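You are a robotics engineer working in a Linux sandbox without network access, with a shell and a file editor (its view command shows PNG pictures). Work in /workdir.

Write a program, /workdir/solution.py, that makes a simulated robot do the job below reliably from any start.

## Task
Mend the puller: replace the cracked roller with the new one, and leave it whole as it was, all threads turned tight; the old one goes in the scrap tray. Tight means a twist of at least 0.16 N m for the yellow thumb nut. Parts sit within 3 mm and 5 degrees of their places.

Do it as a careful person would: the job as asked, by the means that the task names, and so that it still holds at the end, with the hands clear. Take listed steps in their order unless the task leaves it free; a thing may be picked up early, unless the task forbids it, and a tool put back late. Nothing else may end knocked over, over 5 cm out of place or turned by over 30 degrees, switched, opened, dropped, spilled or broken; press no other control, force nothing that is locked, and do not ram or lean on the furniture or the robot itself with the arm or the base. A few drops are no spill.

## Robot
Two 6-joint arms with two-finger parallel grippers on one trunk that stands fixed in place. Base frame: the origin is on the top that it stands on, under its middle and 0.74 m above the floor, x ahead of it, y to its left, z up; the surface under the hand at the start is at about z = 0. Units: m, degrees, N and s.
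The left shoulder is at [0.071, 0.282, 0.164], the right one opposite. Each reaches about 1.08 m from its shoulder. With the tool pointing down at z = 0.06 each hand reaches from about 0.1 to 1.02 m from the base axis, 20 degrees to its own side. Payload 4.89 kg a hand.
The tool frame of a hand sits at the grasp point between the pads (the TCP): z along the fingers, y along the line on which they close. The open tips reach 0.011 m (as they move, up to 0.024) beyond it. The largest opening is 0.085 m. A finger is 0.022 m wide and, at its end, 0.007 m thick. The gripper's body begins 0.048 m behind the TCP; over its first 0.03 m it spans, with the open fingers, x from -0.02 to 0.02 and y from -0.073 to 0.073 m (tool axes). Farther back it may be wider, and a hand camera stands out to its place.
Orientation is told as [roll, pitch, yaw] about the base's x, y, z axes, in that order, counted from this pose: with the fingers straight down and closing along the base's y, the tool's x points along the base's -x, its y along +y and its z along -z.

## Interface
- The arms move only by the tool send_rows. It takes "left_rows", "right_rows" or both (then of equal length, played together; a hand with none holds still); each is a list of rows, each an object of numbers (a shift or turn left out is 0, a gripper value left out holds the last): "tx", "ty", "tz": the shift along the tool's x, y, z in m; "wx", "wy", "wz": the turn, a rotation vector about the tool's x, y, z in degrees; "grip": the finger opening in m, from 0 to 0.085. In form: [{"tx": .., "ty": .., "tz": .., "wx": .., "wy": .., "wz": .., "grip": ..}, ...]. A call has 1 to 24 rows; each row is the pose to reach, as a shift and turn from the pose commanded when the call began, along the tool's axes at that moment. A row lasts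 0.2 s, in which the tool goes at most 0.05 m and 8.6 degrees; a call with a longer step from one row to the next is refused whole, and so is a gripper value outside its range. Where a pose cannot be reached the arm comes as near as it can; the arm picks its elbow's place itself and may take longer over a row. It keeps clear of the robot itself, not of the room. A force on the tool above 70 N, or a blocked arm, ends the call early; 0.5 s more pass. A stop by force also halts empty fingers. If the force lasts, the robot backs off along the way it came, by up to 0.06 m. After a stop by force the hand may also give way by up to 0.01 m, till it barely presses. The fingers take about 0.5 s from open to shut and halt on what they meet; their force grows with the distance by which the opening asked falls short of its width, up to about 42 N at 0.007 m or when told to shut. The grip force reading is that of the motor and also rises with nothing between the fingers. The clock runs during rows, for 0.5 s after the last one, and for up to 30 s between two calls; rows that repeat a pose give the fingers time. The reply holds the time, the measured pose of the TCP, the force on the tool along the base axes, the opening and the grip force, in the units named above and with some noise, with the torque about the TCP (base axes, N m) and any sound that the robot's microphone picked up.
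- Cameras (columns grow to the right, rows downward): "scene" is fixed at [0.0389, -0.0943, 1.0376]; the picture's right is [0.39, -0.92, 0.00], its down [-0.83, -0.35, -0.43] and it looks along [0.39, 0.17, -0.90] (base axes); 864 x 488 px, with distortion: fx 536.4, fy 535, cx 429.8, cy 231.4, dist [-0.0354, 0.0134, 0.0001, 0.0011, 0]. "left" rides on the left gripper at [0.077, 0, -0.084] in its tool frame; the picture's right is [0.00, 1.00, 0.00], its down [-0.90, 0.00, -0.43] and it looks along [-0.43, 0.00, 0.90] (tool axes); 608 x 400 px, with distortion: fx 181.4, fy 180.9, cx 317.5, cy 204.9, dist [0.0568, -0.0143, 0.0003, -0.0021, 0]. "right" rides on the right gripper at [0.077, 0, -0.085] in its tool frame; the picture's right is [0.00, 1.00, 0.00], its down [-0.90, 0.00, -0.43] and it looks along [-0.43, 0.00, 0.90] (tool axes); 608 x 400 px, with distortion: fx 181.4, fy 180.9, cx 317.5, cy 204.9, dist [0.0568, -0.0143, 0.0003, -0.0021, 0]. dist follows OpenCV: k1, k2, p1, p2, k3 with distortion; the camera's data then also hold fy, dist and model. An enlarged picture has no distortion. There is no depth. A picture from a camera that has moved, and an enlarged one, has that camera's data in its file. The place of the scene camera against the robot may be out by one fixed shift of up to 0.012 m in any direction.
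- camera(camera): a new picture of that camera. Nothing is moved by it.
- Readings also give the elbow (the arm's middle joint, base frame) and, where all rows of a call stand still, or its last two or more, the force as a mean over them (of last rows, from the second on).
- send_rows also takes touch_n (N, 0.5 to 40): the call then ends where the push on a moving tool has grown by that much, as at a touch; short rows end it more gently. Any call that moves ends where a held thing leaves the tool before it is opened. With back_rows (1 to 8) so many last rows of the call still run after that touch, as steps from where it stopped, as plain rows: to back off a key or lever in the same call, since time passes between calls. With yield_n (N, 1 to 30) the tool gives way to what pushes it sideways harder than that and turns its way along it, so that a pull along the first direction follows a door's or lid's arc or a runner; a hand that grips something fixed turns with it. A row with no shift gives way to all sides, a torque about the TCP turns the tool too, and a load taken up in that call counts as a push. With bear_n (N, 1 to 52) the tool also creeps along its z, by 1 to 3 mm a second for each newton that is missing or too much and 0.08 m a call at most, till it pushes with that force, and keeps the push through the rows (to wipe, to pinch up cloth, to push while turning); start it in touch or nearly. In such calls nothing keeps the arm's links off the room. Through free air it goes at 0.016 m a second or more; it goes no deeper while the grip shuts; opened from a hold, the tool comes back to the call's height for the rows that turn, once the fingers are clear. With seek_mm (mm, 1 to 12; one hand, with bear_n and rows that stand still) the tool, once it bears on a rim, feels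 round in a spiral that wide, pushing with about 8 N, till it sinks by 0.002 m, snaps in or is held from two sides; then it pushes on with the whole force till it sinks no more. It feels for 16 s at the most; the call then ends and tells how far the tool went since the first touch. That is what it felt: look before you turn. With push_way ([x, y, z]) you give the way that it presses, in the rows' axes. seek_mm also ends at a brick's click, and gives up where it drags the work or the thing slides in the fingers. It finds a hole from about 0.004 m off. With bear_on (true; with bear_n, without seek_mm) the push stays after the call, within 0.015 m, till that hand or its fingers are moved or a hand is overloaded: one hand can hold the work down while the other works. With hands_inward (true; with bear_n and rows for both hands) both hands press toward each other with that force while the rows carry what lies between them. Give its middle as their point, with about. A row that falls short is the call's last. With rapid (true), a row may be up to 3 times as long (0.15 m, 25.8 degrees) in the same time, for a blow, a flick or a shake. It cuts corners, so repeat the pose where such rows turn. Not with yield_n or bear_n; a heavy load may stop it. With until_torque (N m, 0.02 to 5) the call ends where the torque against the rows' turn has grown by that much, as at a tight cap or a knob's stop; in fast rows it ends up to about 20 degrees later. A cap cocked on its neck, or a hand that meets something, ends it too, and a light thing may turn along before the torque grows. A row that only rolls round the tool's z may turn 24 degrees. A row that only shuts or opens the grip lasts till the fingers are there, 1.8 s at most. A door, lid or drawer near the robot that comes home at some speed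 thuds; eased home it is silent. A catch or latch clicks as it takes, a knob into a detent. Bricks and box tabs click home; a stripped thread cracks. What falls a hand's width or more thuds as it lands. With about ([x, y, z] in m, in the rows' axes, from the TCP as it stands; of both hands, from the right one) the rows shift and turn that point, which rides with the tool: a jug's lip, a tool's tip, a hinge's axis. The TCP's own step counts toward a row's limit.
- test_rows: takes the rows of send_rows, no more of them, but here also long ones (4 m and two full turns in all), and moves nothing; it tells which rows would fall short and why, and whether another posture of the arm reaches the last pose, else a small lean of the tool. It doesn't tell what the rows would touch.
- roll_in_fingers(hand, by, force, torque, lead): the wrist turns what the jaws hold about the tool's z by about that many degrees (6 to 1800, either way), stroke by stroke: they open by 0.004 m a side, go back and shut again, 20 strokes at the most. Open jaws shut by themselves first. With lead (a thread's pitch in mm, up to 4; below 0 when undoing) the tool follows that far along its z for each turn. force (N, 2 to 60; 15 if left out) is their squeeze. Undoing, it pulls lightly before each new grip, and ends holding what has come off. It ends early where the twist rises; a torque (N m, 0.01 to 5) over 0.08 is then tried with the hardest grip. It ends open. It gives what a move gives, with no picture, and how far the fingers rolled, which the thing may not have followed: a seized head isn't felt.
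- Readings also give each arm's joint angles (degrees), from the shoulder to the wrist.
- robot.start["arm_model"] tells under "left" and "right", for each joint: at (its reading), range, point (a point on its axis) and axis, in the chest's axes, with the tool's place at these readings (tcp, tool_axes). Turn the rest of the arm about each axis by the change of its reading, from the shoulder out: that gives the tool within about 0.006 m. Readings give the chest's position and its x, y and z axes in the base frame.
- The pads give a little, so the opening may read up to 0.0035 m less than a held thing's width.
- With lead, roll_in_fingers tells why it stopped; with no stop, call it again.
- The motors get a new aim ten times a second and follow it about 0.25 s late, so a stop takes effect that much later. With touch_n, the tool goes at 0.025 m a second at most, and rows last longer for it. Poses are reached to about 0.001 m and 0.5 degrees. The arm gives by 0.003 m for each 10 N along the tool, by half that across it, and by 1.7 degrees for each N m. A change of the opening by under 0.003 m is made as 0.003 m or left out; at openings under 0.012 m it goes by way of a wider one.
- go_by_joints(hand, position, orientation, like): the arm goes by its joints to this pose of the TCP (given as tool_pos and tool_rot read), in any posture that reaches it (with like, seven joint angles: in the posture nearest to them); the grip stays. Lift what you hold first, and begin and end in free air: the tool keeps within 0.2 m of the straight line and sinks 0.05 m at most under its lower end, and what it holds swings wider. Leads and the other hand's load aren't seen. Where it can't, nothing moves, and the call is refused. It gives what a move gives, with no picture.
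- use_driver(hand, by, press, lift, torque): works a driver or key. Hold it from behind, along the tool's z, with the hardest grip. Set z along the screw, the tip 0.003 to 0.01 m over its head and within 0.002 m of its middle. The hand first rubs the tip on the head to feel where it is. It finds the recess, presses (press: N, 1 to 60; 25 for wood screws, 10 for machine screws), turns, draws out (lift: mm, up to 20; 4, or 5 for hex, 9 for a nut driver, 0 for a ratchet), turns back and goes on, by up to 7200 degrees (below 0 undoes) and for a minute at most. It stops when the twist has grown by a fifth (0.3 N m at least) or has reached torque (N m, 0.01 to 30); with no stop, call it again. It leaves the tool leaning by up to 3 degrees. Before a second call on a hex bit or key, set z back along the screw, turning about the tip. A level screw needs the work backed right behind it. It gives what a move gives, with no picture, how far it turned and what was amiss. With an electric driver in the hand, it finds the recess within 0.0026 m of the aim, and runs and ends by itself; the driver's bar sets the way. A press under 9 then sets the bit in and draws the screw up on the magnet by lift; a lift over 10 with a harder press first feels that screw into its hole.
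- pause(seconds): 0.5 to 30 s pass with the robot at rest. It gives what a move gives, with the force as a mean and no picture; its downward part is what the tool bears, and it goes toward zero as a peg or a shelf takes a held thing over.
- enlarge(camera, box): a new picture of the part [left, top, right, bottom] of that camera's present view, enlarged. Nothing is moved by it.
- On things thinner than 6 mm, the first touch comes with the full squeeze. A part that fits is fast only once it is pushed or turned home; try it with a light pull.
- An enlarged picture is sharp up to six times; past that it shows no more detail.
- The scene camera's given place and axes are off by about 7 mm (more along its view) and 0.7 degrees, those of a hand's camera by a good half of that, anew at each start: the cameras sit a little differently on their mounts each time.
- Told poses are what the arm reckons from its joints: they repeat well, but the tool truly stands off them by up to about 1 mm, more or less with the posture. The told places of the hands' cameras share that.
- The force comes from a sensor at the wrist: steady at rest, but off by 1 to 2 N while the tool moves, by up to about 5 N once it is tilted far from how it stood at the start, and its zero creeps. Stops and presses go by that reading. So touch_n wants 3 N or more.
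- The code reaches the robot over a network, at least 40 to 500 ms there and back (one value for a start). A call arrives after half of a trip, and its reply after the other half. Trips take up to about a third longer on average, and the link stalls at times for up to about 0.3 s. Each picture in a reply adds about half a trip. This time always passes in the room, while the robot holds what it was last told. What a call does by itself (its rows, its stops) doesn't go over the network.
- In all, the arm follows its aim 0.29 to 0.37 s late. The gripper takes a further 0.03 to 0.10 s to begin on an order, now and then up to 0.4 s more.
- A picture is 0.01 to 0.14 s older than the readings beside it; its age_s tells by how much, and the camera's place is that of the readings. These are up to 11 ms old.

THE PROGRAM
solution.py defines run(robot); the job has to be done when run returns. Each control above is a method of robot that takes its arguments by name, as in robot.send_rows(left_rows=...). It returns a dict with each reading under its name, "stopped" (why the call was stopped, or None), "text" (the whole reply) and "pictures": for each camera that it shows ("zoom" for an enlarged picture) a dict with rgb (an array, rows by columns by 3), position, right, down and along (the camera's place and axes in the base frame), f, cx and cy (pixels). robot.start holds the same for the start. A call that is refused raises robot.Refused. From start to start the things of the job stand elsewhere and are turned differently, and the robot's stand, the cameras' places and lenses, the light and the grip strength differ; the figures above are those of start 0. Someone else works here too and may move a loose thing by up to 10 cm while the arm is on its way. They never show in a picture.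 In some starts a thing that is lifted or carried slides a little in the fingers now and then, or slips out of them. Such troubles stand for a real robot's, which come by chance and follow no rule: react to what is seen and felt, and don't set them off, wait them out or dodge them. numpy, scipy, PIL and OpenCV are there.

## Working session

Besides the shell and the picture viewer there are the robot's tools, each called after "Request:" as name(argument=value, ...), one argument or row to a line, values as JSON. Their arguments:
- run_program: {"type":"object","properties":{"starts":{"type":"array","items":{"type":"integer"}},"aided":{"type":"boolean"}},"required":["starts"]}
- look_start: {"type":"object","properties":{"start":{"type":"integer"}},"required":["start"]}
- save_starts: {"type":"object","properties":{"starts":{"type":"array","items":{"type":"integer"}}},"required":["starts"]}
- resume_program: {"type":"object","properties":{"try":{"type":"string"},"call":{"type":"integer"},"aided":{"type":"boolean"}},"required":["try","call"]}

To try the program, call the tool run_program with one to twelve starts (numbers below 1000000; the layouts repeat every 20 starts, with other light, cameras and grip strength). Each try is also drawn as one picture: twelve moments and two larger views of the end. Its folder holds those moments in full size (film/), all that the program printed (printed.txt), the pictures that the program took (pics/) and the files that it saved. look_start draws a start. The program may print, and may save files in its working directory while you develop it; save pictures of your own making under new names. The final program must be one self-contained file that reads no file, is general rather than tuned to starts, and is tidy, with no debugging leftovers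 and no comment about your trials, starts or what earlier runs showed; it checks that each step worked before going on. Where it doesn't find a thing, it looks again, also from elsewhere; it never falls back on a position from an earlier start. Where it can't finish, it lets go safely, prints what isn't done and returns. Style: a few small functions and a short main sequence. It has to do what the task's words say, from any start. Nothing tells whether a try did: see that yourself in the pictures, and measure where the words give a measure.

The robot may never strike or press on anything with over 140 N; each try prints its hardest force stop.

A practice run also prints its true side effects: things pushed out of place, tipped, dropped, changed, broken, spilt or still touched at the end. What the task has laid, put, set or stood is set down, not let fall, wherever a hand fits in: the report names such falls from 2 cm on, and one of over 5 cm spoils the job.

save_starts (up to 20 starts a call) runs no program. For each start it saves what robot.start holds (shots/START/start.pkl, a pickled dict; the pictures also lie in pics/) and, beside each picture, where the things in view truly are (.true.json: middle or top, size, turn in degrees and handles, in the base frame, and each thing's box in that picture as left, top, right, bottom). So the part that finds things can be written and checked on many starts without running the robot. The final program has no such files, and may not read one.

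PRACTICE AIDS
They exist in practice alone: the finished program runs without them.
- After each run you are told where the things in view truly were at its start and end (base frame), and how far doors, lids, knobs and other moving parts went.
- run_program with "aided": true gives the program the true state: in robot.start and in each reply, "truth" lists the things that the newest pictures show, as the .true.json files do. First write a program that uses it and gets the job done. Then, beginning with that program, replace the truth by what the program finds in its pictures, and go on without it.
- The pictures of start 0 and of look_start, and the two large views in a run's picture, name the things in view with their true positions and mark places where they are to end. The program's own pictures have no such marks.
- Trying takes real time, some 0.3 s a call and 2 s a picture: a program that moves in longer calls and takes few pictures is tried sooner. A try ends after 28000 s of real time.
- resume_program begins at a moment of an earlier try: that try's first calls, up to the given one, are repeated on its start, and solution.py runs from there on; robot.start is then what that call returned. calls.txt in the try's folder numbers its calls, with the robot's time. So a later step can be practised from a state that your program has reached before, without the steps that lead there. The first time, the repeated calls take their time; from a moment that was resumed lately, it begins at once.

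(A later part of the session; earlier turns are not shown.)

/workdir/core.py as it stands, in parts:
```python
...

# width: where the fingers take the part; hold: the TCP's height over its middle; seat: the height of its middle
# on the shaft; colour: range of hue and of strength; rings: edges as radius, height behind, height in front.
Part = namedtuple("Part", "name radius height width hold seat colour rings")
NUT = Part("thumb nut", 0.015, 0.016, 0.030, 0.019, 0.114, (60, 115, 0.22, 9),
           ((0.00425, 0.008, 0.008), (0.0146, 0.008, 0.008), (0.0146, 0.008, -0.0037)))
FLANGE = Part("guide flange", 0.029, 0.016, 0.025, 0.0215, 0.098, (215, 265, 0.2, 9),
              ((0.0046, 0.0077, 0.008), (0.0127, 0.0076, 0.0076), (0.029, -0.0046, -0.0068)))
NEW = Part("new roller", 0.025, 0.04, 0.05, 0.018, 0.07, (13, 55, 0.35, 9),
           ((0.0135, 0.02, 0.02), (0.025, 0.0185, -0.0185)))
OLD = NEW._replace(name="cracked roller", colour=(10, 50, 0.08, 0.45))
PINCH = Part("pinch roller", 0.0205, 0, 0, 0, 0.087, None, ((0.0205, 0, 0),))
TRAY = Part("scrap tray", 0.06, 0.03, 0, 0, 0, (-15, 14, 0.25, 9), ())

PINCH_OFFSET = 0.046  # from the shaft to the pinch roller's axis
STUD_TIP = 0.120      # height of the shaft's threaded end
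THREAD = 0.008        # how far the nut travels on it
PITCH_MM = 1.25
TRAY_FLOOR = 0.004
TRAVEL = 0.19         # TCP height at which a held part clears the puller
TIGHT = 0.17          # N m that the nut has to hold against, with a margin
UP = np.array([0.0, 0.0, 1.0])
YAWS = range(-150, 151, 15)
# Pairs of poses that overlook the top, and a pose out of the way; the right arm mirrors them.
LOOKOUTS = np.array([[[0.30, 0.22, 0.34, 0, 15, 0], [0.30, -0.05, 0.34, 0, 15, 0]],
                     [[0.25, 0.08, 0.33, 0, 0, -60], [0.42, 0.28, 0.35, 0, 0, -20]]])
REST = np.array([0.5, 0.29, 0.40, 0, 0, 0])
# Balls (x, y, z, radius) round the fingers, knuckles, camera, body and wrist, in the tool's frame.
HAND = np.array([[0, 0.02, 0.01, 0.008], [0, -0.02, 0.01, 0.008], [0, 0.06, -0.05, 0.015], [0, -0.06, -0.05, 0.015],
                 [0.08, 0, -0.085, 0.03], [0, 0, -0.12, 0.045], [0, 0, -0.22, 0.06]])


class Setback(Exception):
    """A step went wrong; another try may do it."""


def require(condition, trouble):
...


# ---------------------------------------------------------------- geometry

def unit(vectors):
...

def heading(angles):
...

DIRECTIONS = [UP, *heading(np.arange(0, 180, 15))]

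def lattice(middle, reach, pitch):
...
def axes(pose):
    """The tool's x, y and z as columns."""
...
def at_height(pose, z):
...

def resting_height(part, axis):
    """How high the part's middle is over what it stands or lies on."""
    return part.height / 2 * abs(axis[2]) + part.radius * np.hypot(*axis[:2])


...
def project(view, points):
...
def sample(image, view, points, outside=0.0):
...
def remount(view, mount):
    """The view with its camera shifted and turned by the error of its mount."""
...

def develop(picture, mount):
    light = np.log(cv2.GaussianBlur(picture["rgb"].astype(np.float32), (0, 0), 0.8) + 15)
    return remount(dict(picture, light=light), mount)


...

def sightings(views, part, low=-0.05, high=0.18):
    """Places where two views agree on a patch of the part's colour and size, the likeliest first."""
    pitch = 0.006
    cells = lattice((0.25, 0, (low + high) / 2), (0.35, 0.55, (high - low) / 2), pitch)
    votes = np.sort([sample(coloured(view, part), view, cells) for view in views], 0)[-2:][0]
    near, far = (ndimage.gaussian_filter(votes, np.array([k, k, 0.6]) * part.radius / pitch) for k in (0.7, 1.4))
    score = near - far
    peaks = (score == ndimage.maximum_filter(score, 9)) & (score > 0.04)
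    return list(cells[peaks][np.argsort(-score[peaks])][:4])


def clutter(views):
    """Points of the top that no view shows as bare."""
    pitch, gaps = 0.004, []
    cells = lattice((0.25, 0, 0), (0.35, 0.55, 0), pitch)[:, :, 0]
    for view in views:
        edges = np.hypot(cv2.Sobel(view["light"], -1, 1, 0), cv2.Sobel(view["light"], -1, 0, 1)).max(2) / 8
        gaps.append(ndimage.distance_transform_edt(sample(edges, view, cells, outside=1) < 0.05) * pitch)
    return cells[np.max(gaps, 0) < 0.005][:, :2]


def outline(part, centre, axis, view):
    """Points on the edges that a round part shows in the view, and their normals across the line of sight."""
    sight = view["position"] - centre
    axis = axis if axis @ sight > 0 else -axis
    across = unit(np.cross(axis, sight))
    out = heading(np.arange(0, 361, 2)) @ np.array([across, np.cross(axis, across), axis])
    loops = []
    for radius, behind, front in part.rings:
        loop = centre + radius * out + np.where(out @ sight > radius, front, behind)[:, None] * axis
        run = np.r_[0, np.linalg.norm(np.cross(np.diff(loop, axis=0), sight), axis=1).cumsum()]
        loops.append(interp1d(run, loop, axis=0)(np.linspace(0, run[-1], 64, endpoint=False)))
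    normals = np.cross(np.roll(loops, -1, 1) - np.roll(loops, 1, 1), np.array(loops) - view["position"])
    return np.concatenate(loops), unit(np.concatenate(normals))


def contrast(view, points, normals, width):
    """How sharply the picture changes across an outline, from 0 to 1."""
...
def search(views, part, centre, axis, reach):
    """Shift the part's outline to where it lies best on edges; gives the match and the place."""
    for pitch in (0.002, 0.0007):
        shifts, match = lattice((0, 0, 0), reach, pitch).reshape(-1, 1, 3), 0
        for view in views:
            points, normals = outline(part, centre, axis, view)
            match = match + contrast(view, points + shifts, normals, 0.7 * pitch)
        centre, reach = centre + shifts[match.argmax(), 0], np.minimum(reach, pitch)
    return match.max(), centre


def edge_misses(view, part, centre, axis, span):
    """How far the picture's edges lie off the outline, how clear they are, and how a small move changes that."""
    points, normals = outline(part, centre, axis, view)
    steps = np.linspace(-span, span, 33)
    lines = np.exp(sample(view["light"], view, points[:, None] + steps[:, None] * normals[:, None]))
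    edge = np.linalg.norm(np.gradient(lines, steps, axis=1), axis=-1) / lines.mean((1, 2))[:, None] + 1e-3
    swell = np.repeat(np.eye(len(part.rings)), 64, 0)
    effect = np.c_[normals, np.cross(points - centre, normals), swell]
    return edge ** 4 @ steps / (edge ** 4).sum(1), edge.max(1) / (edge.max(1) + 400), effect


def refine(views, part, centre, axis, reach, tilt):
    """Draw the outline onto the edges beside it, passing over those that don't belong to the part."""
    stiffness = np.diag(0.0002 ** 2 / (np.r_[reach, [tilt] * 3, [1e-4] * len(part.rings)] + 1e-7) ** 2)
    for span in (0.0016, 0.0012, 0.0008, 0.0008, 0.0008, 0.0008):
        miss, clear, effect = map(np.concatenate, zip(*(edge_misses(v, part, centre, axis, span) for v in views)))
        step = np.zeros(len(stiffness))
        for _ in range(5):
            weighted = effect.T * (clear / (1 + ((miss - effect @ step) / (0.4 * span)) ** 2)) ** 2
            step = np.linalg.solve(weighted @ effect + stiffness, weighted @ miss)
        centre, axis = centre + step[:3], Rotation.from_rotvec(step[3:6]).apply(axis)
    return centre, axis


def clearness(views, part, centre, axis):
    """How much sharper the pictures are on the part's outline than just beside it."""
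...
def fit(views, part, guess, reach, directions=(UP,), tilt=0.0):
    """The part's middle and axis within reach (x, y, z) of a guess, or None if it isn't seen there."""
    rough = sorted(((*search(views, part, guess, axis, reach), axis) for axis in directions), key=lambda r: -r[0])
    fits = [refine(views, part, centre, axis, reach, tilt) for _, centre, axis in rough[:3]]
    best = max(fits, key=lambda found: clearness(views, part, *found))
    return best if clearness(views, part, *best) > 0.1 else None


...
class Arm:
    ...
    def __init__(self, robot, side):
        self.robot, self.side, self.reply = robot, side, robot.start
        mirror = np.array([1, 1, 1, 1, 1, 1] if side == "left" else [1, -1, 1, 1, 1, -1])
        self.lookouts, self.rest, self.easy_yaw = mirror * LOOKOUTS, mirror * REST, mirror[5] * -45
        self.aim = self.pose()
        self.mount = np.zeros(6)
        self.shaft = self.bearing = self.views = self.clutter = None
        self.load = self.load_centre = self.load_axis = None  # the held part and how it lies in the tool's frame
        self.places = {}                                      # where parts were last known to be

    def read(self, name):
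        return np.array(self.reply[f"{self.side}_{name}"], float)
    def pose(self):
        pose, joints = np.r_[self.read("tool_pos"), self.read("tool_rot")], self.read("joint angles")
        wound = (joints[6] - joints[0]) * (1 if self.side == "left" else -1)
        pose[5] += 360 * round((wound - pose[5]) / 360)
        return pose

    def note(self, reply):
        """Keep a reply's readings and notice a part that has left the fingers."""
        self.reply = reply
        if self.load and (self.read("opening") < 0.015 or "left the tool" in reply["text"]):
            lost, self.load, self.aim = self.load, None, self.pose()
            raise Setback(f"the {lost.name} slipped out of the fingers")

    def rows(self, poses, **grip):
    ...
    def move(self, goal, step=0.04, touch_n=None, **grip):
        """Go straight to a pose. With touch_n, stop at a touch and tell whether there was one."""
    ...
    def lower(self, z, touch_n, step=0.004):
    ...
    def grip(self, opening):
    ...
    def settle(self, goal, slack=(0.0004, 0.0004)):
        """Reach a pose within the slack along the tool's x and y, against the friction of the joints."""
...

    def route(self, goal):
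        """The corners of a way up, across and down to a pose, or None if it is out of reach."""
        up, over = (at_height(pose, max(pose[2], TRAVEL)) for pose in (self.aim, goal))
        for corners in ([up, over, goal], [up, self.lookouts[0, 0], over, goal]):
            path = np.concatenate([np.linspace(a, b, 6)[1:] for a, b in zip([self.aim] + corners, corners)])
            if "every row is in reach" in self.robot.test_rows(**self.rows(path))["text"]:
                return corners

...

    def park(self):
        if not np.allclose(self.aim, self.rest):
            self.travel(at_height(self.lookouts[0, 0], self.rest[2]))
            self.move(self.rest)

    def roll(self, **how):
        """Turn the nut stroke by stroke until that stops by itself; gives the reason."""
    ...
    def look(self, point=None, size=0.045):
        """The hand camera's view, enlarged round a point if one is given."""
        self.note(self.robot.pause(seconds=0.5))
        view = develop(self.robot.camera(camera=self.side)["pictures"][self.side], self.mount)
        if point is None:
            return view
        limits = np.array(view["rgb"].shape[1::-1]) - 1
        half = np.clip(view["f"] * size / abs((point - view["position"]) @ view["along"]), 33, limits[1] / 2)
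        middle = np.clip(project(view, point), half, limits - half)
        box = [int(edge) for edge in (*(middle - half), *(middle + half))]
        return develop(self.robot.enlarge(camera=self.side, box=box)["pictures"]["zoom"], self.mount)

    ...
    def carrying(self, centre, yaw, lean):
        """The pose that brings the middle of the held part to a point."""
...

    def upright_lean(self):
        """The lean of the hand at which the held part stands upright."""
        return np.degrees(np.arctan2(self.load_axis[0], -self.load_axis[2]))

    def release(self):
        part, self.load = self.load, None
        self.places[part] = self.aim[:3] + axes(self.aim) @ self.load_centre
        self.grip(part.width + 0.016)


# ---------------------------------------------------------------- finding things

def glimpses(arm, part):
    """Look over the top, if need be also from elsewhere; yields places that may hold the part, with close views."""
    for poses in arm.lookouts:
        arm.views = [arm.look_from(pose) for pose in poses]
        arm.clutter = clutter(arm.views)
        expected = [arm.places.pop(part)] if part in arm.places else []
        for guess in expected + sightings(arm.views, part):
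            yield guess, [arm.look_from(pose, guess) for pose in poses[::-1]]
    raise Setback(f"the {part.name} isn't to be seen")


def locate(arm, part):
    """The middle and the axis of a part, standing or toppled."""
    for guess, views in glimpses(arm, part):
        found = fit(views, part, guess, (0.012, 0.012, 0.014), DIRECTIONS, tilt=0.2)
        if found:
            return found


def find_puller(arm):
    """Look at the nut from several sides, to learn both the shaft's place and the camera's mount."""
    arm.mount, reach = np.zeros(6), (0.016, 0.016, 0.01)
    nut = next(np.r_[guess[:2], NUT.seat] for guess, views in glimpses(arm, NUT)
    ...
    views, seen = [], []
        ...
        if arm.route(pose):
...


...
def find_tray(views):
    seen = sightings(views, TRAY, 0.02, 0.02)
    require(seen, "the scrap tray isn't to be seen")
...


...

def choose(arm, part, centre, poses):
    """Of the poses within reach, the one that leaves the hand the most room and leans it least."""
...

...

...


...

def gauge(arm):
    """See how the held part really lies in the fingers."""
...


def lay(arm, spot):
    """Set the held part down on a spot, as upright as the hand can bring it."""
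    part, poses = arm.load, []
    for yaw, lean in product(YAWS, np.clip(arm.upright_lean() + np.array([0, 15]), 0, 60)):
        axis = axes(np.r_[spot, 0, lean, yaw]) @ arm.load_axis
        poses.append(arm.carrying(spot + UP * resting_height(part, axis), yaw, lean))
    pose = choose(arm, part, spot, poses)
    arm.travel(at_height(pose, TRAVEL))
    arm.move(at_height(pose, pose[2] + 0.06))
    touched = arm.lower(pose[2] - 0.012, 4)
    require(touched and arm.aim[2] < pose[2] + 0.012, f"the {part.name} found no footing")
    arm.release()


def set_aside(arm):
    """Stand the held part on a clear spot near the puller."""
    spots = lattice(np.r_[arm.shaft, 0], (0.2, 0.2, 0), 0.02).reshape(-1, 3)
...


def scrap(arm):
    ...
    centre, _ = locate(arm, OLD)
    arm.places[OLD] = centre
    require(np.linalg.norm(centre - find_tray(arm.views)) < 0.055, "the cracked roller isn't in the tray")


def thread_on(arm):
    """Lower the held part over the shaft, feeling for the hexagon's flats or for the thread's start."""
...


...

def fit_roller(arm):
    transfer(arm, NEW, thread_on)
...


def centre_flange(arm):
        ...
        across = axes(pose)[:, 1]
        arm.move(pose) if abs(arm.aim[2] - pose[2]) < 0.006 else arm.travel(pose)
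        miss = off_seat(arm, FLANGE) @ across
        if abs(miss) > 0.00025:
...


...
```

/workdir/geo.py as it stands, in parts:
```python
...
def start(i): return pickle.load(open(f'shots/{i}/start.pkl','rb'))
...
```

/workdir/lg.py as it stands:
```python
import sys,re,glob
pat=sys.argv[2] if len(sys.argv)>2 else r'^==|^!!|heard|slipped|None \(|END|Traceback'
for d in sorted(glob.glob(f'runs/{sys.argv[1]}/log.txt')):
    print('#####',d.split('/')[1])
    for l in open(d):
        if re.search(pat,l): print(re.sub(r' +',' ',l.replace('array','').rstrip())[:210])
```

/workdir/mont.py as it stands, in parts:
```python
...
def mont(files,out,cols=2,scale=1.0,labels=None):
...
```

```bash
cd /workdir && cp core.py old/core_048.py && python - <<'E'
s=open('core.py').read()
def rep(a,b,n=1):
    global s
    assert s.count(a)>=1,a
    s=s.replace(a,b) if n==0 else s.replace(a,b,n)
def block(start,end,new):
    global s
    i=s.index(start); j=s.index(end,i); s=s[:i]+new+s[j:]

block('# width: where','PINCH_OFFSET','''# width: where the fingers take the part; hold: the TCP's height over its middle; seat: the height of its middle
# on the shaft; colour: range of hue and of strength; top, bottom: the round edges seen from that side, each as
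# its radius, its height behind and its height in front.
Part = namedtuple("Part", "name radius height width hold seat colour top bottom", defaults=[None] * 3)
NUT = Part("thumb nut", 0.015, 0.016, 0.030, 0.019, 0.114, (60, 115, 0.22, 9),
           ((0.00425, 0.008, 0.008), (0.0146, 0.008, 0.008), (0.0146, 0.008, -0.0037)),
           ((0.00425, 0.008, 0.008), (0.0088, 0.008, 0.008), (0.0146, 0.0037, -0.008)))
FLANGE = Part("guide flange", 0.029, 0.016, 0.025, 0.0215, 0.098, (215, 265, 0.2, 9),
              ((0.0046, 0.0077, 0.008), (0.0127, 0.0076, 0.0076), (0.029, -0.0046, -0.0068)),
              ((0.0046, 0.0077, 0.008), (0.029, 0.0076, 0.0076), (0.029, 0.0076, 0.0054)))
ROLLER_END = ((0.0135, 0.02, 0.02), (0.025, 0.0185, -0.0185))
NEW = Part("new roller", 0.025, 0.04, 0.05, 0.018, 0.07, (13, 55, 0.42, 9), ROLLER_END, ROLLER_END)
OLD = NEW._replace(name="cracked roller", colour=(10, 50, 0.08, 0.42))
PINCH = Part("pinch roller", 0.0205, 0, 0, 0, 0.087, top=((0.0205, 0, 0),))
TRAY = Part("scrap tray", 0.06, 0.03, 0, 0, 0, (-15, 14, 0.25, 9))

''')
rep('''THREAD = 0.008 ''','''HEXAGON = 0.034       # how far the roller slides on the shaft's hexagon
THREAD = 0.008 ''')
rep('''TRAVEL = 0.19 ''','''TRAVEL = 0.18 ''')
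rep('''YAWS = range(-150, 151, 15)
''','''YAWS = range(-150, 151, 15)
LEANS = (-40, 75)     # how far the hand can lean over the top, camera down and camera up
''')
block('# Balls (x','class Setback','''# Balls (x, y, z, radius) round the fingers, knuckles, camera, body and wrist, in the tool's frame.
HAND = np.array([[0, 0.02, 0.01, 0.008], [0, -0.02, 0.01, 0.008], [0, 0.06, -0.05, 0.015], [0, -0.06, -0.05, 0.015],
                 [0.08, 0, -0.085, 0.025], [0, 0, -0.12, 0.045], [0, 0, -0.242, 0.06]])
WRIST_LINK, WRIST_OFFSET = 0.1, 0.11  # along and across the plane of the arm


''')
rep('''DIRECTIONS = [UP, *heading(np.arange(0, 180, 15))]''','''DIRECTIONS = [UP, -UP, *heading(np.arange(0, 360, 15))]''')
block('def resting_height','# -------','''def tilt_of(axis):
    return np.degrees(np.arccos(np.clip(axis[2], -1, 1)))


def upright_lean(held_axis):
    """The lean of the hand at which a part with this axis in the tool's frame stands upright."""
    return np.degrees(np.arctan2(held_axis[0], 0.3 * abs(held_axis[1]) - held_axis[2]))


def resting_height(part, axis):
    """How high the part's middle is over what it stands or lies on."""
    return part.height / 2 * abs(axis[2]) + part.radius * np.hypot(*axis[:2])


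def grip_pose(part, centre, yaw, lean=0.0):
    """The pose that puts the ends of the pads on the part."""
    slant = np.sin(np.radians(lean))
    pose = np.r_[centre + UP * (part.hold - 0.016 + 0.007 * abs(slant)), 0, lean, yaw]
    pose[:3] -= axes(pose) @ [-0.005 * slant, 0, 0.016]
    return pose


''')
block('def develop','def sightings','''def develop(picture, mount, cast=None):
    """A picture with its log brightness and its tint; the colour cast is its own unless one is given."""
    light = np.log(cv2.GaussianBlur(picture["rgb"].astype(np.float32), (0, 0), 0.8) + 15)
    tint = light[..., :2] - light[..., 1:]
    cast = np.median(tint, (0, 1)) if cast is None else cast
    return remount(dict(picture, light=light, tint=tint - cast, cast=cast), mount)


def coloured(tint, part):
    red, green = np.moveaxis(tint, -1, 0)
    hue, strength = (np.degrees(np.arctan2(green, red)) + 60) % 360 - 60, np.hypot(red, green)
    first, last, palest, deepest = part.colour
    return (first < hue) & (hue < last) & (palest < strength) & (strength < deepest)


''')
block('def sightings','def clutter','''def sightings(views, part, high=0.18):
    """Places where two views agree on a patch of the part's colour and size, the likeliest first."""
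    pitch = 0.006
    cells = lattice((0.25, 0, high / 2), (0.35, 0.55, high / 2 + 0.04), pitch)
    votes = np.min([sample(ndimage.binary_fill_holes(coloured(v["tint"], part)), v, cells) for v in views], 0)
    near, far = (ndimage.gaussian_filter(votes, np.array([k, k, 0.6]) * part.radius / pitch) for k in (0.7, 1.4))
    score = (near - far) * (cells[..., 2] > part.height / 2 - pitch / 2) * (cells[..., 2] < high)
    peaks = (score == ndimage.maximum_filter(score, 9)) & (score > 0.04)
    return list(cells[peaks][np.argsort(-score[peaks])][:5])


''')
rep('''    axis = axis if axis @ sight > 0 else -axis
''','''    axis, rings = (axis, part.top) if axis @ sight > 0 else (-axis, part.bottom)
''')
rep('in part.rings:','in rings:')
rep('len(part.rings)','len(part.top)',0)
rep('''for _, centre, axis in rough[:3]]''','''for _, centre, axis in rough[:4]]''')
rep('''clearness(views, part, *best) > 0.1 else None
''','''clearness(views, part, *best) > 0.2 else None


def has_colour(views, part, centre, axis):
    """Whether what fills the outline has the part's colour."""
    fillings = [sample(v["tint"], v, 0.2 * centre + 0.8 * outline(part, centre, axis, v)[0][-64:]) for v in views]
    return coloured(np.median(fillings, 1).mean(0), part)
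''')
rep('''        mirror = np.array([1, 1, 1, 1, 1, 1] if side == "left" else [1, -1, 1, 1, 1, -1])
        self.lookouts, self.rest, self.easy_yaw = mirror * LOOKOUTS, mirror * REST, mirror[5] * -45
''','''        self.sign = 1 if side == "left" else -1
        mirror = np.array([1, self.sign, 1, 1, 1, self.sign])
        self.lookouts, self.rest = mirror * LOOKOUTS, mirror * REST
        self.base = np.array(robot.start["arm_model"][side]["point"][0])
''')
rep('''        self.places = {}                                      # where parts were last known to be
''','''        self.places = {}                                      # where parts were last known to be
        self.blocked = []                                     # poses that something stood in the way of
''')
rep('''(1 if self.side == "left" else -1)''','''self.sign''')
rep('self.read("opening") < 0.015','self.read("opening") < 0.01')
block('    def route','    def park','''    def wiggle(self):
        """Press down while turning to and fro; tells whether the hand sank."""
        before = self.pose()[2]
        poses = self.aim + np.outer([2, 4, 4, 2, 0, -2, -4, -4, -2, 0], [0, 0, 0, 0, 0, 1])
        self.note(self.robot.send_rows(**self.rows(poses), bear_n=15, push_way=(-UP @ axes(self.aim)).tolist()))
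        self.aim = self.pose()
        return self.aim[2] < before - 0.001

    def balls(self, pose, width):
        """Middles and radii of balls round the hand and the end of the forearm."""
        middles = pose[:3] + (HAND[:, :3] + np.outer([1, -1, 0, 0, 0, 0, 0], [0, width / 2, 0])) @ axes(pose).T
        x, y, _ = middles[-1] - self.base
        bearing = np.arctan2(y, x) + self.sign * np.arcsin(min(WRIST_OFFSET / np.hypot(x, y), 1))
        link = unit(np.cross(axes(pose)[:, 2], heading(np.degrees(bearing) + 90)))
        return np.r_[middles, [middles[-1] - WRIST_LINK * link]], np.r_[HAND[:, 3], HAND[-1, 3]]

    def route(self, goal):
        """The corners of a way up, across and down to a pose, or None if it is out of reach."""
        for via, over, up in product(([], [self.lookouts[0, 0]]), ways_up(goal), ways_up(self.aim)):
            corners = [up, righted(up), *via, righted(over), over, goal]
            path = np.concatenate([np.linspace(a, b, 4)[1:] for a, b in zip([self.aim] + corners, corners)])
            verdict = self.robot.test_rows(**self.rows(path))["text"]
            if "every row is in reach" in verdict:
                return corners
            if "no clear posture" in verdict:
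                return None

    def travel(self, goal, short=0.0):
        """Go to a pose by way of free air, stopping short of it if asked."""
        corners = self.route(goal)
        require(corners, f"the {self.side} arm finds no way")
        if short:
            corners[-1] = goal + np.r_[short * unit(corners[-2][:3] - goal[:3]), 0, 0, 0]
        for corner in corners:
            if not np.allclose(corner, self.aim):
                self.move(corner, step=0.015 if self.load and self.aim[2] < TRAVEL - 0.001 else 0.04)

''')
rep('''def tilt_of''','''def ways_up(pose):
    """Where the hand gets to travelling height: straight over the pose or, if it leans, back along its fingers."""
    rise, back = max(TRAVEL - pose[2], 0), -axes(pose)[:, 2]
    ways = [UP, back / back[2]] if rise and 5 < pose[4] < 50 else [UP]
    return [pose + np.r_[rise * way, 0, 0, 0] for way in ways]


def righted(pose):
    return np.r_[pose[:4], np.clip(pose[4], -20, 20), pose[5]]


def tilt_of''')
rep('''["pictures"]["zoom"], self.mount)''','''["pictures"]["zoom"], self.mount, view["cast"])''')
block('    def upright_lean','# -------','''    def release(self):
        part, self.load = self.load, None
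        self.places[part] = self.aim[:3] + axes(self.aim) @ self.load_centre
        self.grip(min(float(self.read("opening")) + 0.018, 0.085))


''')
rep('''[arm.places.pop(part)]''','''[arm.places[part]]''')
block('def locate','def find_puller','''def locate(arm, part):
    """The middle and the axis of a part, standing or toppled."""
    for guess, views in glimpses(arm, part):
        found = fit(views, part, guess, (0.012, 0.012, 0.014), DIRECTIONS, tilt=0.2)
        if found and has_colour(views, part, *found):
            arm.places[part], axis = found
            return found[0], -axis if part.top == part.bottom and axis[2] < 0 else axis


''')
rep('sightings(views, TRAY, 0.02, 0.02)','sightings(views, TRAY, 0.02)')
block('def choose','def gauge','''def choose(arm, part, centre, poses, cost=lambda pose: 0):
    """Of the poses within reach, the one that leaves the hand the most room and costs least, in degrees of tilt."""
    others = cKDTree(arm.clutter[np.linalg.norm(arm.clutter - centre[:2], axis=1) > part.radius + 0.02])

    def merit(pose):
        middles, radii = arm.balls(pose, part.width)
        room = others.query(middles[:, :2])[0] + 0.3 * (middles[:, 2] - 0.03) - radii
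        failed = sum(np.allclose(pose, other, 0, (0.03, 0.03, 0.03, 1, 10, 20)) for other in arm.blocked)
        awkward = cost(pose) + 0.5 * abs(pose[4]) + 0.08 * abs(pose[5] + 90 * arm.sign) + 100 * failed
        return min(room.min(), 0.025) - 0.0007 * awkward

    for pose in sorted(poses, key=merit, reverse=True):
        middles, radii = arm.balls(pose, part.width)
        if min(middles[2:, 2] - radii[2:]) > 0.005 and arm.route(at_height(pose, pose[2] - 0.004)):
            return pose
    raise Setback(f"no pose for the {part.name} is in reach")


def every(step, yaw):
    """The yaws within the wrist's range that differ from this one by whole steps."""
    return [turned for turned in yaw + np.arange(-360, 361, step) if abs(turned) <= 155]


def plan_grip(arm, part, centre, axis, on_shaft):
    """The pose and the width at which to take a part so that it can be set down as upright as may be."""
    def cost(pose):
        held = axis @ axes(pose)
        lean = upright_lean(held)
        return abs(lean - np.clip(lean, *LEANS)) + 90 * abs(held[1])

    yaws, leans = every(180, arm.bearing) if on_shaft else YAWS, (0, 15, 30, 45)
    if 8 < tilt_of(axis) < 172:
        yaws = every(90, np.degrees(np.arctan2(axis[1], axis[0])))
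    if tilt_of(axis) > 45:
        part, leans = part._replace(width=2 * part.radius, hold=part.hold - 0.18 * part.radius), (-40, -20, *leans)
    poses = [grip_pose(part, centre, yaw, lean) for yaw, lean in product(yaws, leans)]
    return choose(arm, part, centre, poses, cost), part.width


def pick(arm, part):
    """Find the part and take hold of it; the nut is unscrewed if it is on the shaft."""
    centre, axis = locate(arm, part)
    on_shaft = np.linalg.norm(centre[:2] - arm.shaft) < 0.006
    pose, width = plan_grip(arm, part, centre, axis, on_shaft)
    arm.grip(width + 0.018)
    arm.blocked.append(pose)
    arm.travel(pose, short=0.04)
    found = fit([arm.look(centre)], part, centre, (0.006, 0.006, 0), [axis])
    require(found, f"the {part.name} is no longer where it was")
    shift = np.r_[found[0] - centre, 0, 0, 0]
    arm.move(arm.aim + shift)
    arm.move(pose + shift, 0.004, touch_n=8)
    require(arm.aim[2] < pose[2] + 0.003, f"something is in the way beside the {part.name}")
    if part is NUT and on_shaft:
        require("come off" in arm.roll(by=-1800, lead=-PITCH_MM), "the nut didn't come off")
    arm.grip(0)
    if not 0.012 < arm.read("opening") < width + 0.004:
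        arm.grip(width + 0.018)
        raise Setback(f"the fingers missed the {part.name}")
    arm.blocked.pop()
    arm.load, arm.load_centre, arm.load_axis = part, (centre - pose[:3]) @ axes(pose), axis @ axes(pose)


''')
block('def lay','def set_aside','''def lay(arm, spot):
    """Set the held part down on a spot, as upright as the hand can bring it."""
    part, poses, best = arm.load, [], np.clip(upright_lean(arm.load_axis), *LEANS)
    for yaw, lean in product(YAWS, (best, best - 12 * np.sign(best - 20))):
        axis = axes(np.r_[spot, 0, lean, yaw]) @ arm.load_axis
        poses.append(arm.carrying(spot + UP * resting_height(part, axis), yaw, lean))
    pose = choose(arm, part, spot, poses, lambda pose: 2 * tilt_of(axes(pose) @ arm.load_axis))
    arm.blocked.append(pose)
    arm.travel(pose, short=0.055)
    touched = arm.lower(pose[2] - 0.015, 4)
    require(touched and arm.aim[2] < pose[2] + 0.018, f"the {part.name} found no footing")
    arm.blocked.pop()
    arm.release()


''')
rep('''    arm.places[OLD] = centre
''','')
block('def thread_on','def fit_roller','''def line_up(arm, seat):
    """Bring the held part upright over the shaft; gives the pose that puts it on the seat."""
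    lean = upright_lean(arm.load_axis)
    require(-10 < lean < 35, f"the {arm.load.name} lies askew in the fingers")
    pose = choose(arm, arm.load, seat, [arm.carrying(seat, yaw, lean) for yaw in every(180, arm.bearing)])
    arm.travel(at_height(pose, TRAVEL))
    return pose


def thread_on(arm):
    """Lower the held part over the shaft, feeling for the hexagon's flats or for the thread's start."""
    part = arm.load
    seat = arm.seat(part) + UP * (THREAD if part is NUT else 0)
    line_up(arm, seat)
    gauge(arm)
    pose = line_up(arm, seat)
    if part is NEW:
        tries = [arm.carrying(seat, pose[5] + turn, pose[4]) for turn in range(-32, 33, 8)]
    else:
        tries = [pose + np.r_[0.0005 * k ** 0.5 * heading(137.0 * k), 0, 0, 0] for k in range(12)]
    arm.settle(at_height(tries[0], pose[2] - seat[2] + STUD_TIP + part.height / 2 + 0.004))
    for pose in tries:
        arm.move(at_height(pose, arm.aim[2]))
        require(arm.lower(pose[2] - 0.008, 4 if part is NUT else 10, 0.003), f"the {part.name} found no footing")
        while part is NEW and arm.aim[2] < pose[2] + HEXAGON + 0.004 and arm.wiggle():
            continue
        if arm.aim[2] < pose[2] + 0.003:
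            return arm.release()
        require(part is not NEW or arm.aim[2] > pose[2] + HEXAGON - 0.008, "the roller sticks on the hexagon")
        arm.move(at_height(arm.aim, arm.aim[2] + 0.006))
    raise Setback(f"the {part.name} won't go onto the shaft")


def transfer(arm, part, put):
    """Take a part and put it somewhere; one that has toppled is first stood up on the top."""
    if arm.load:
        set_aside(arm)
    pick(arm, part)
    ready = abs(arm.load_axis[1]) < 0.15 and -10 < upright_lean(arm.load_axis) < 35
    require(ready or put is set_aside, f"the {part.name} has to be stood up first")
    put(arm)


''')
rep('''        arm.move(pose) if abs(arm.aim[2] - pose[2]) < 0.006 else arm.travel(pose)
''','''        go = arm.move if abs(arm.aim[2] - pose[2]) < 0.006 else arm.travel
        go(pose)
''')
rep('for _ in range(5):\n        try:','for _ in range(12):\n        try:')
open('core.py','w').write(s)
E
python -c "import core"; cat > dat2.py <<'E'
import pickle,glob,numpy as np,cv2
from mont import mont
import core
np.set_printoptions(precision=3,suppress=True,linewidth=220)
def view(v,cast=None):
    v=dict(v,rgb=cv2.imdecode(v['rgb'],1)); return core.develop(v,np.zeros(6),v.get('cast',cast))
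def load(pat):
    return {d.split('/')[1]:pickle.load(open(d,'rb')) for d in sorted(glob.glob(f'runs/{pat}/data.pkl'))}
def draw(v,part=None,c=None,a=None):
    im=v['rgb'][:,:,::-1].copy()
    if c is not None:
        for u in core.project(v,core.outline(part,c,a,v)[0]): cv2.circle(im,(int(u[0]*16),int(u[1]*16)),12,(0,255,0),-1,cv2.LINE_AA,4)
    return im
PARTS={p.name:p for p in (core.NUT,core.FLANGE,core.NEW,core.OLD)}
TN={'thumb nut':'yellow thumb nut'}
E
cat > t10.py <<'E'
# offline: sightings against truth on stored surveys
import sys
from dat2 import *; from core import *
from multiprocessing import Pool
D=load(sys.argv[1])
def job(k):
    out=[]; seen=set()
    for i,d in enumerate(D[k]):
        if d['kind']!='survey' or i<10: continue
        vs=[view(v) for v in d['views']]; T=d['truth']
        for p in PARTS.values():
            t=T.get(TN.get(p.name,p.name))
            if not t: continue
            c=np.array(t['centre']); key=(p.name,tuple(c.round(2)),vs[0]['position'].round(1).tobytes())
            if key in seen: continue
            seen.add(key)
            if p is OLD and T['guide flange']['centre'][2]>0.05: continue
            if p is NEW and c[2]>0.06 and T['guide flange']['centre'][2]>0.05: continue
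            if p is FLANGE and T['yellow thumb nut']['centre'][2]>0.05: continue
            S=sightings(vs,p); e=[s-c for s in S]
            j=int(np.argmin([np.linalg.norm(x) for x in e])) if e else -1
            if j!=0 or (np.abs(e[j])>[0.01,0.01,0.012]).any(): out.append(f"{k} {i} {p.name} {c} n={len(S)} rank {j} err {e[j]*1000 if e else None}")
        t=T.get('scrap tray')
        if t:
            S=sightings(vs,TRAY,0.02); e=np.linalg.norm(S[0][:2]-t['centre'][:2]) if S else 9
            if e>0.02 and vs[0]['position'][1]<0: out.append(f'{k} {i} tray {e:.3f}')
    return out,len(seen)
with Pool(8) as P:
    R=P.map(job,list(D))
for o,n in R:
    for l in o: print(l)
print(sum(n for o,n in R))
E
nproc; time python t10.py '048_*'
```

```text
2
048_start0 24 cracked roller [0.3   0.024 0.07 ] n=4 rank 1 err [-2.  0. -4.]
048_start0 27 cracked roller [ 0.298 -0.27   0.024] n=3 rank 1 err [ 0.  0. 12.]
048_start0 34 new roller [0.3   0.024 0.07 ] n=2 rank 0 err [  4.   0. -34.]
048_start0 34 cracked roller [ 0.298 -0.27   0.024] n=3 rank 1 err [ 0.  0. 12.]
048_start10 24 cracked roller [0.3   0.074 0.07 ] n=3 rank 1 err [ -2.   4. -10.]
048_start10 27 cracked roller [ 0.299 -0.217  0.024] n=3 rank 1 err [-1. -5. 12.]
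048_start10 29 cracked roller [ 0.299 -0.217  0.024] n=2 rank 1 err [-1. -5. 12.]
048_start11 21 guide flange [ 0.2   -0.026  0.098] n=1 rank 0 err [  2.  -4. -20.]
048_start11 24 cracked roller [ 0.2   -0.026  0.07 ] n=4 rank 1 err [ 2. -4. -4.]
048_start11 29 cracked roller [ 0.194 -0.322  0.024] n=4 rank 0 err [ 2. -2. 18.]
048_start11 34 new roller [ 0.2   -0.026  0.07 ] n=2 rank 0 err [  2.  -4. -28.]
048_start301 24 cracked roller [0.25  0.074 0.07 ] n=3 rank 1 err [ -6.   4. -10.]
048_start301 27 cracked roller [ 0.249 -0.216  0.024] n=3 rank 1 err [ 1.  6. -6.]
048_start301 29 cracked roller [ 0.249 -0.216  0.024] n=4 rank 2 err [-5. -6. -6.]
048_start302 24 cracked roller [0.3   0.024 0.07 ] n=3 rank 1 err [ -2.   0. -10.]
048_start302 27 cracked roller [ 0.298 -0.271  0.024] n=3 rank 1 err [ 0.  1. -0.]
048_start302 29 cracked roller [ 0.298 -0.271  0.024] n=3 rank 1 err [ 6.  7. 18.]
048_start303 24 cracked roller [ 0.25  -0.026  0.07 ] n=5 rank 1 err [ 0. -4.  8.]
048_start303 29 cracked roller [ 0.244 -0.32   0.024] n=4 rank 1 err [-6. -4. 12.]
048_start303 37 new roller [ 0.25  -0.026  0.07 ] n=2 rank 0 err [  0.   2. -22.]
048_start305 27 cracked roller [0.25  0.074 0.07 ] n=3 rank 1 err [ 0. -2. -4.]
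048_start305 30 cracked roller [ 0.25  -0.215  0.024] n=4 rank 1 err [ 0. -1. -6.]
048_start305 32 cracked roller [ 0.25  -0.215  0.024] n=4 rank 1 err [-6. -7. -6.]
048_start307 24 cracked roller [0.25  0.074 0.07 ] n=3 rank 1 err [-6. -2. -4.]
048_start308 24 cracked roller [0.3   0.124 0.07 ] n=2 rank 1 err [-2.  2. -4.]
048_start308 27 cracked roller [ 0.3   -0.169  0.024] n=3 rank 1 err [-2. -5. 12.]
048_start308 29 cracked roller [ 0.3   -0.169  0.024] n=2 rank 1 err [-2. -5. 12.]
048_start308 34 new roller [0.3   0.124 0.07 ] n=2 rank 0 err [ -2.  -4. -16.]
048_start309 18 new roller [0.18  0.023 0.02 ] n=1 rank 0 err [ 4. 13. -2.]
048_start309 24 cracked roller [0.3   0.074 0.07 ] n=3 rank 1 err [-2. -2. -4.]
048_start309 27 cracked roller [ 0.303 -0.216  0.024] n=3 rank 1 err [ 1.  0. 12.]
048_start309 29 new roller [0.18  0.023 0.02 ] n=2 rank 0 err [ 4. 13. -2.]
048_start309 29 cracked roller [ 0.303 -0.216  0.024] n=2 rank 1 err [ 1.  0. 18.]
048_start309 32 cracked roller [ 0.303 -0.216  0.024] n=3 rank 1 err [ 1.  0. 18.]
169
real	0m20.855s
user	0m36.189s
sys	0m4.303s
```

```bash
cd /workdir && python - <<'E'
s=open('core.py').read()
def rep(a,b,n=1):
    global s
    assert s.count(a)>=1,a
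    s=s.replace(a,b)
rep('''    for pitch in (0.002, 0.0007):
''','''    for pitch, sparse in ((0.002, 3), (0.0007, 1)):
''')
rep('contrast(view, points + shifts, normals, 0.7 * pitch)','contrast(view, points[::sparse] + shifts, normals[::sparse], 0.7 * pitch)')
rep('(0.012, 0.012, 0.014), DIRECTIONS','(0.014, 0.014, 0.028), DIRECTIONS')
open('core.py','w').write(s)
E
cat > t11.py <<'E'
# offline: two-view fits against truth
import sys,time
from dat2 import *; from core import *
from multiprocessing import Pool
D=load(sys.argv[1])
def job(k):
    out=[]; cast=None
    for i,d in enumerate(D[k]):
        if d['kind']=='survey': cast=view(d['views'][0])['cast']; continue
        if len(d['views'])!=2: continue
        vs=[view(v,cast) for v in d['views']]; p=PARTS[d['part']]
        t0=time.time(); r=fit(vs,p,d['guess']+[0,0,0],(0.014,0.014,0.028),DIRECTIONS,0.2); dt=time.time()-t0
        c=np.array(d['truth'][0]); near=np.linalg.norm(c-d['guess'])<0.04
        if r:
            cl=clearness(vs,p,*r); col=has_colour(vs,p,*r); e=(r[0]-c)*1000; ti=tilt_of(r[1])
            if 'roller' in p.name: ti=min(ti,180-ti); tt=min(d['truth'][2],180-d['truth'][2])
            else: tt=d['truth'][2]
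            good=np.linalg.norm(e)<3.5 and abs(ti-tt)<8
            if not(good and col and cl>0.33): out.append(f"{k} {i} {p.name} near={near} e={e.round(1)} tilt {ti:.0f}/{d['truth'][2]} cl {cl:.2f} col {col} {dt:.1f}s")
        else: out.append(f"{k} {i} {p.name} near={near} None")
    return out
with Pool(2) as P:
    for o in P.map(job,list(D)):
        for l in o: print(l)
E
time python t11.py '048_*'
```

```text
048_start11 22 guide flange near=True e=[  1.2  -0.6 -12.3] tilt 177/0 cl 0.34 col True 3.3s
048_start301 22 guide flange near=True e=[-0.2  1.   0.5] tilt 1/0 cl 0.30 col True 3.8s
048_start302 22 guide flange near=True e=[ 0.  -0.3 -0.4] tilt 0/0 cl 0.33 col True 3.8s
048_start303 22 guide flange near=True e=[ -0.5   0.4 -12.3] tilt 179/0 cl 0.42 col True 3.9s
048_start307 22 guide flange near=True e=[-0.8 -0.2  0.1] tilt 1/0 cl 0.29 col True 3.9s
048_start307 28 cracked roller near=False e=[ 83.2  98.5 -50.3] tilt 0/0 cl 0.50 col False 2.7s
048_start307 31 cracked roller near=False e=[   0.3 -296.3  -46.7] tilt 1/0 cl 0.48 col False 2.7s
048_start307 39 new roller near=True e=[ 0.9 -0.1 -1.1] tilt 90/90 cl 0.33 col True 2.6s
048_start309 30 new roller near=True None
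048_start312 28 cracked roller near=False e=[106.3  30.3 -48.1] tilt 1/0 cl 0.51 col False 2.4s
048_start312 31 cracked roller near=False e=[   1.7 -290.6  -46.2] tilt 1/0 cl 0.47 col False 2.3s
real	2m25.660s
user	3m38.300s
sys	0m59.709s
```

```bash
cd /workdir && sed -i 's/((0.0046, 0.0077, 0.008), (0.029, 0.0076, 0.0076), (0.029, 0.0076, 0.0054)))/((0.0046, 0.0077, 0.008), (0.0046, 0.0077, 0.008), (0.029, 0.0076, 0.0054)))/' core.py && python - <<'E'
from dat2 import *; from core import *
D=load('048_start309')['048_start309']
ims=[]
for i in (30,31,33):
    d=D[i]
    if d['kind']=='fit':
        print(i,d['part'],d['guess'],d['found'],d['truth'])
        ims+= [cv2.resize(draw(view(v),PARTS[d['part']],*(d['found'] or (None,None))),(400,400)) for v in d['views']]
ims+=[view(v)['rgb'][:,:,::-1].copy() for v in D[29]['views']]
mont(ims,'v/a.png',3)
E
python lg.py 048_start309 'new roller' | head -20
```

```text
30 new roller [ 0.178  0.024 -0.019] (array([ 0.173,  0.02 , -0.003]), array([-0.893,  0.451,  0.004])) ([0.18, 0.023, 0.02], 49.0, 0)
31 new roller [ 0.173  0.02  -0.003] (array([ 0.182,  0.017, -0.003]), array([-0.893,  0.451,  0.004])) ([0.18, 0.023, 0.02], 49.0, 0)
33 new roller [0.178 0.024 0.017] (array([0.18 , 0.024, 0.02 ]), array([-0.003, -0.001,  1.   ])) ([0.18, 0.023, 0.02], 49.0, 0)
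##### 048_start309
== #278 431.6 pick left new roller
 sightings (view view) new roller -> ([ 0.178 0.024 -0.019] [ 0.298 -0.198 0.017])
 fit 30 new roller 2 guess [ 0.178 0.024 -0.019] -> (([ 0.1731, 0.02 , -0.0033]), ([-0.89, 0.45, 0. ]), 0.1) ([0.18, 0.023, 0.02], 49.0, 0) 1.2
 choose left new roller [ 0.1731 0.02 -0.0033] <6> -> [ 0.1731 0.02 0.0077 0. 0. -26.7809]
 fit 31 new roller 1 guess [ 0.1731 0.02 -0.0033] -> (([ 0.1822, 0.0168, -0.0033]), ([-0.89, 0.45, 0. ]), 0.1) ([0.18, 0.023, 0.02], 49.0, 0) 0.0
!! pick something is in the way beside the new roller
== #306 462.0 pick left new roller
 sightings (view view) new roller -> ([0.178 0.024 0.017] [ 0.298 -0.198 0.017])
 fit 33 new roller 2 guess [0.178 0.024 0.017] -> (([0.1803, 0.0244, 0.0199]), ([-0., -0., 1.]), 0.55) ([0.18, 0.023, 0.02], 49.0, 0) 1.5
 choose left new roller [0.1803 0.0244 0.0199] <63> -> [ 0.1803 0.0244 0.0378 0. 0. 30. ]
 fit 34 new roller 1 guess [0.1803 0.0244 0.0199] -> (([0.1797, 0.0236, 0.0199]), ([-0., -0., 1.]), 0.7) ([0.18, 0.023, 0.02], 49.0, 0) 0.0
 choose left new roller [0.2997 0.0741 0.07 ] ([ 0.2997 0.074 0.088 0. 0.1634 -90. ] [ 0.2997 0.0741 0.088 0. 0.1634 90. ]) -> [ 0.2997 0.074 0.088 0. 0.1634 -90. ]
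 fit 35 new roller 1 guess [0.2997 0.0741 0.172 ] -> (([0.2999, 0.0738, 0.1719]), ([-0.01, 0.01, 1. ]), 0.63) ([0.3, 0.073, 0.172], -71.0, 0) 0.1
 choose left new roller [0.2997 0.0741 0.07 ] ([ 0.2993 0.0741 0.0876 0. 0.4469 -90. ] [ 0.3 0.0741 0.0876 0. 0.4469 90. ]) -> [ 0.2993 0.0741 0.0876 0. 0.4469 -90. ]
 fit 36 new roller 1 guess [0.2997 0.0741 0.07 ] -> (([0.2998, 0.0744, 0.07 ]), ([-0., 0., 1.]), 0.53) ([0.3, 0.074, 0.07], -93.0, 0) 0.0
 off_seat left new roller -> [ 0.0001 0.0003 -0. ]
```

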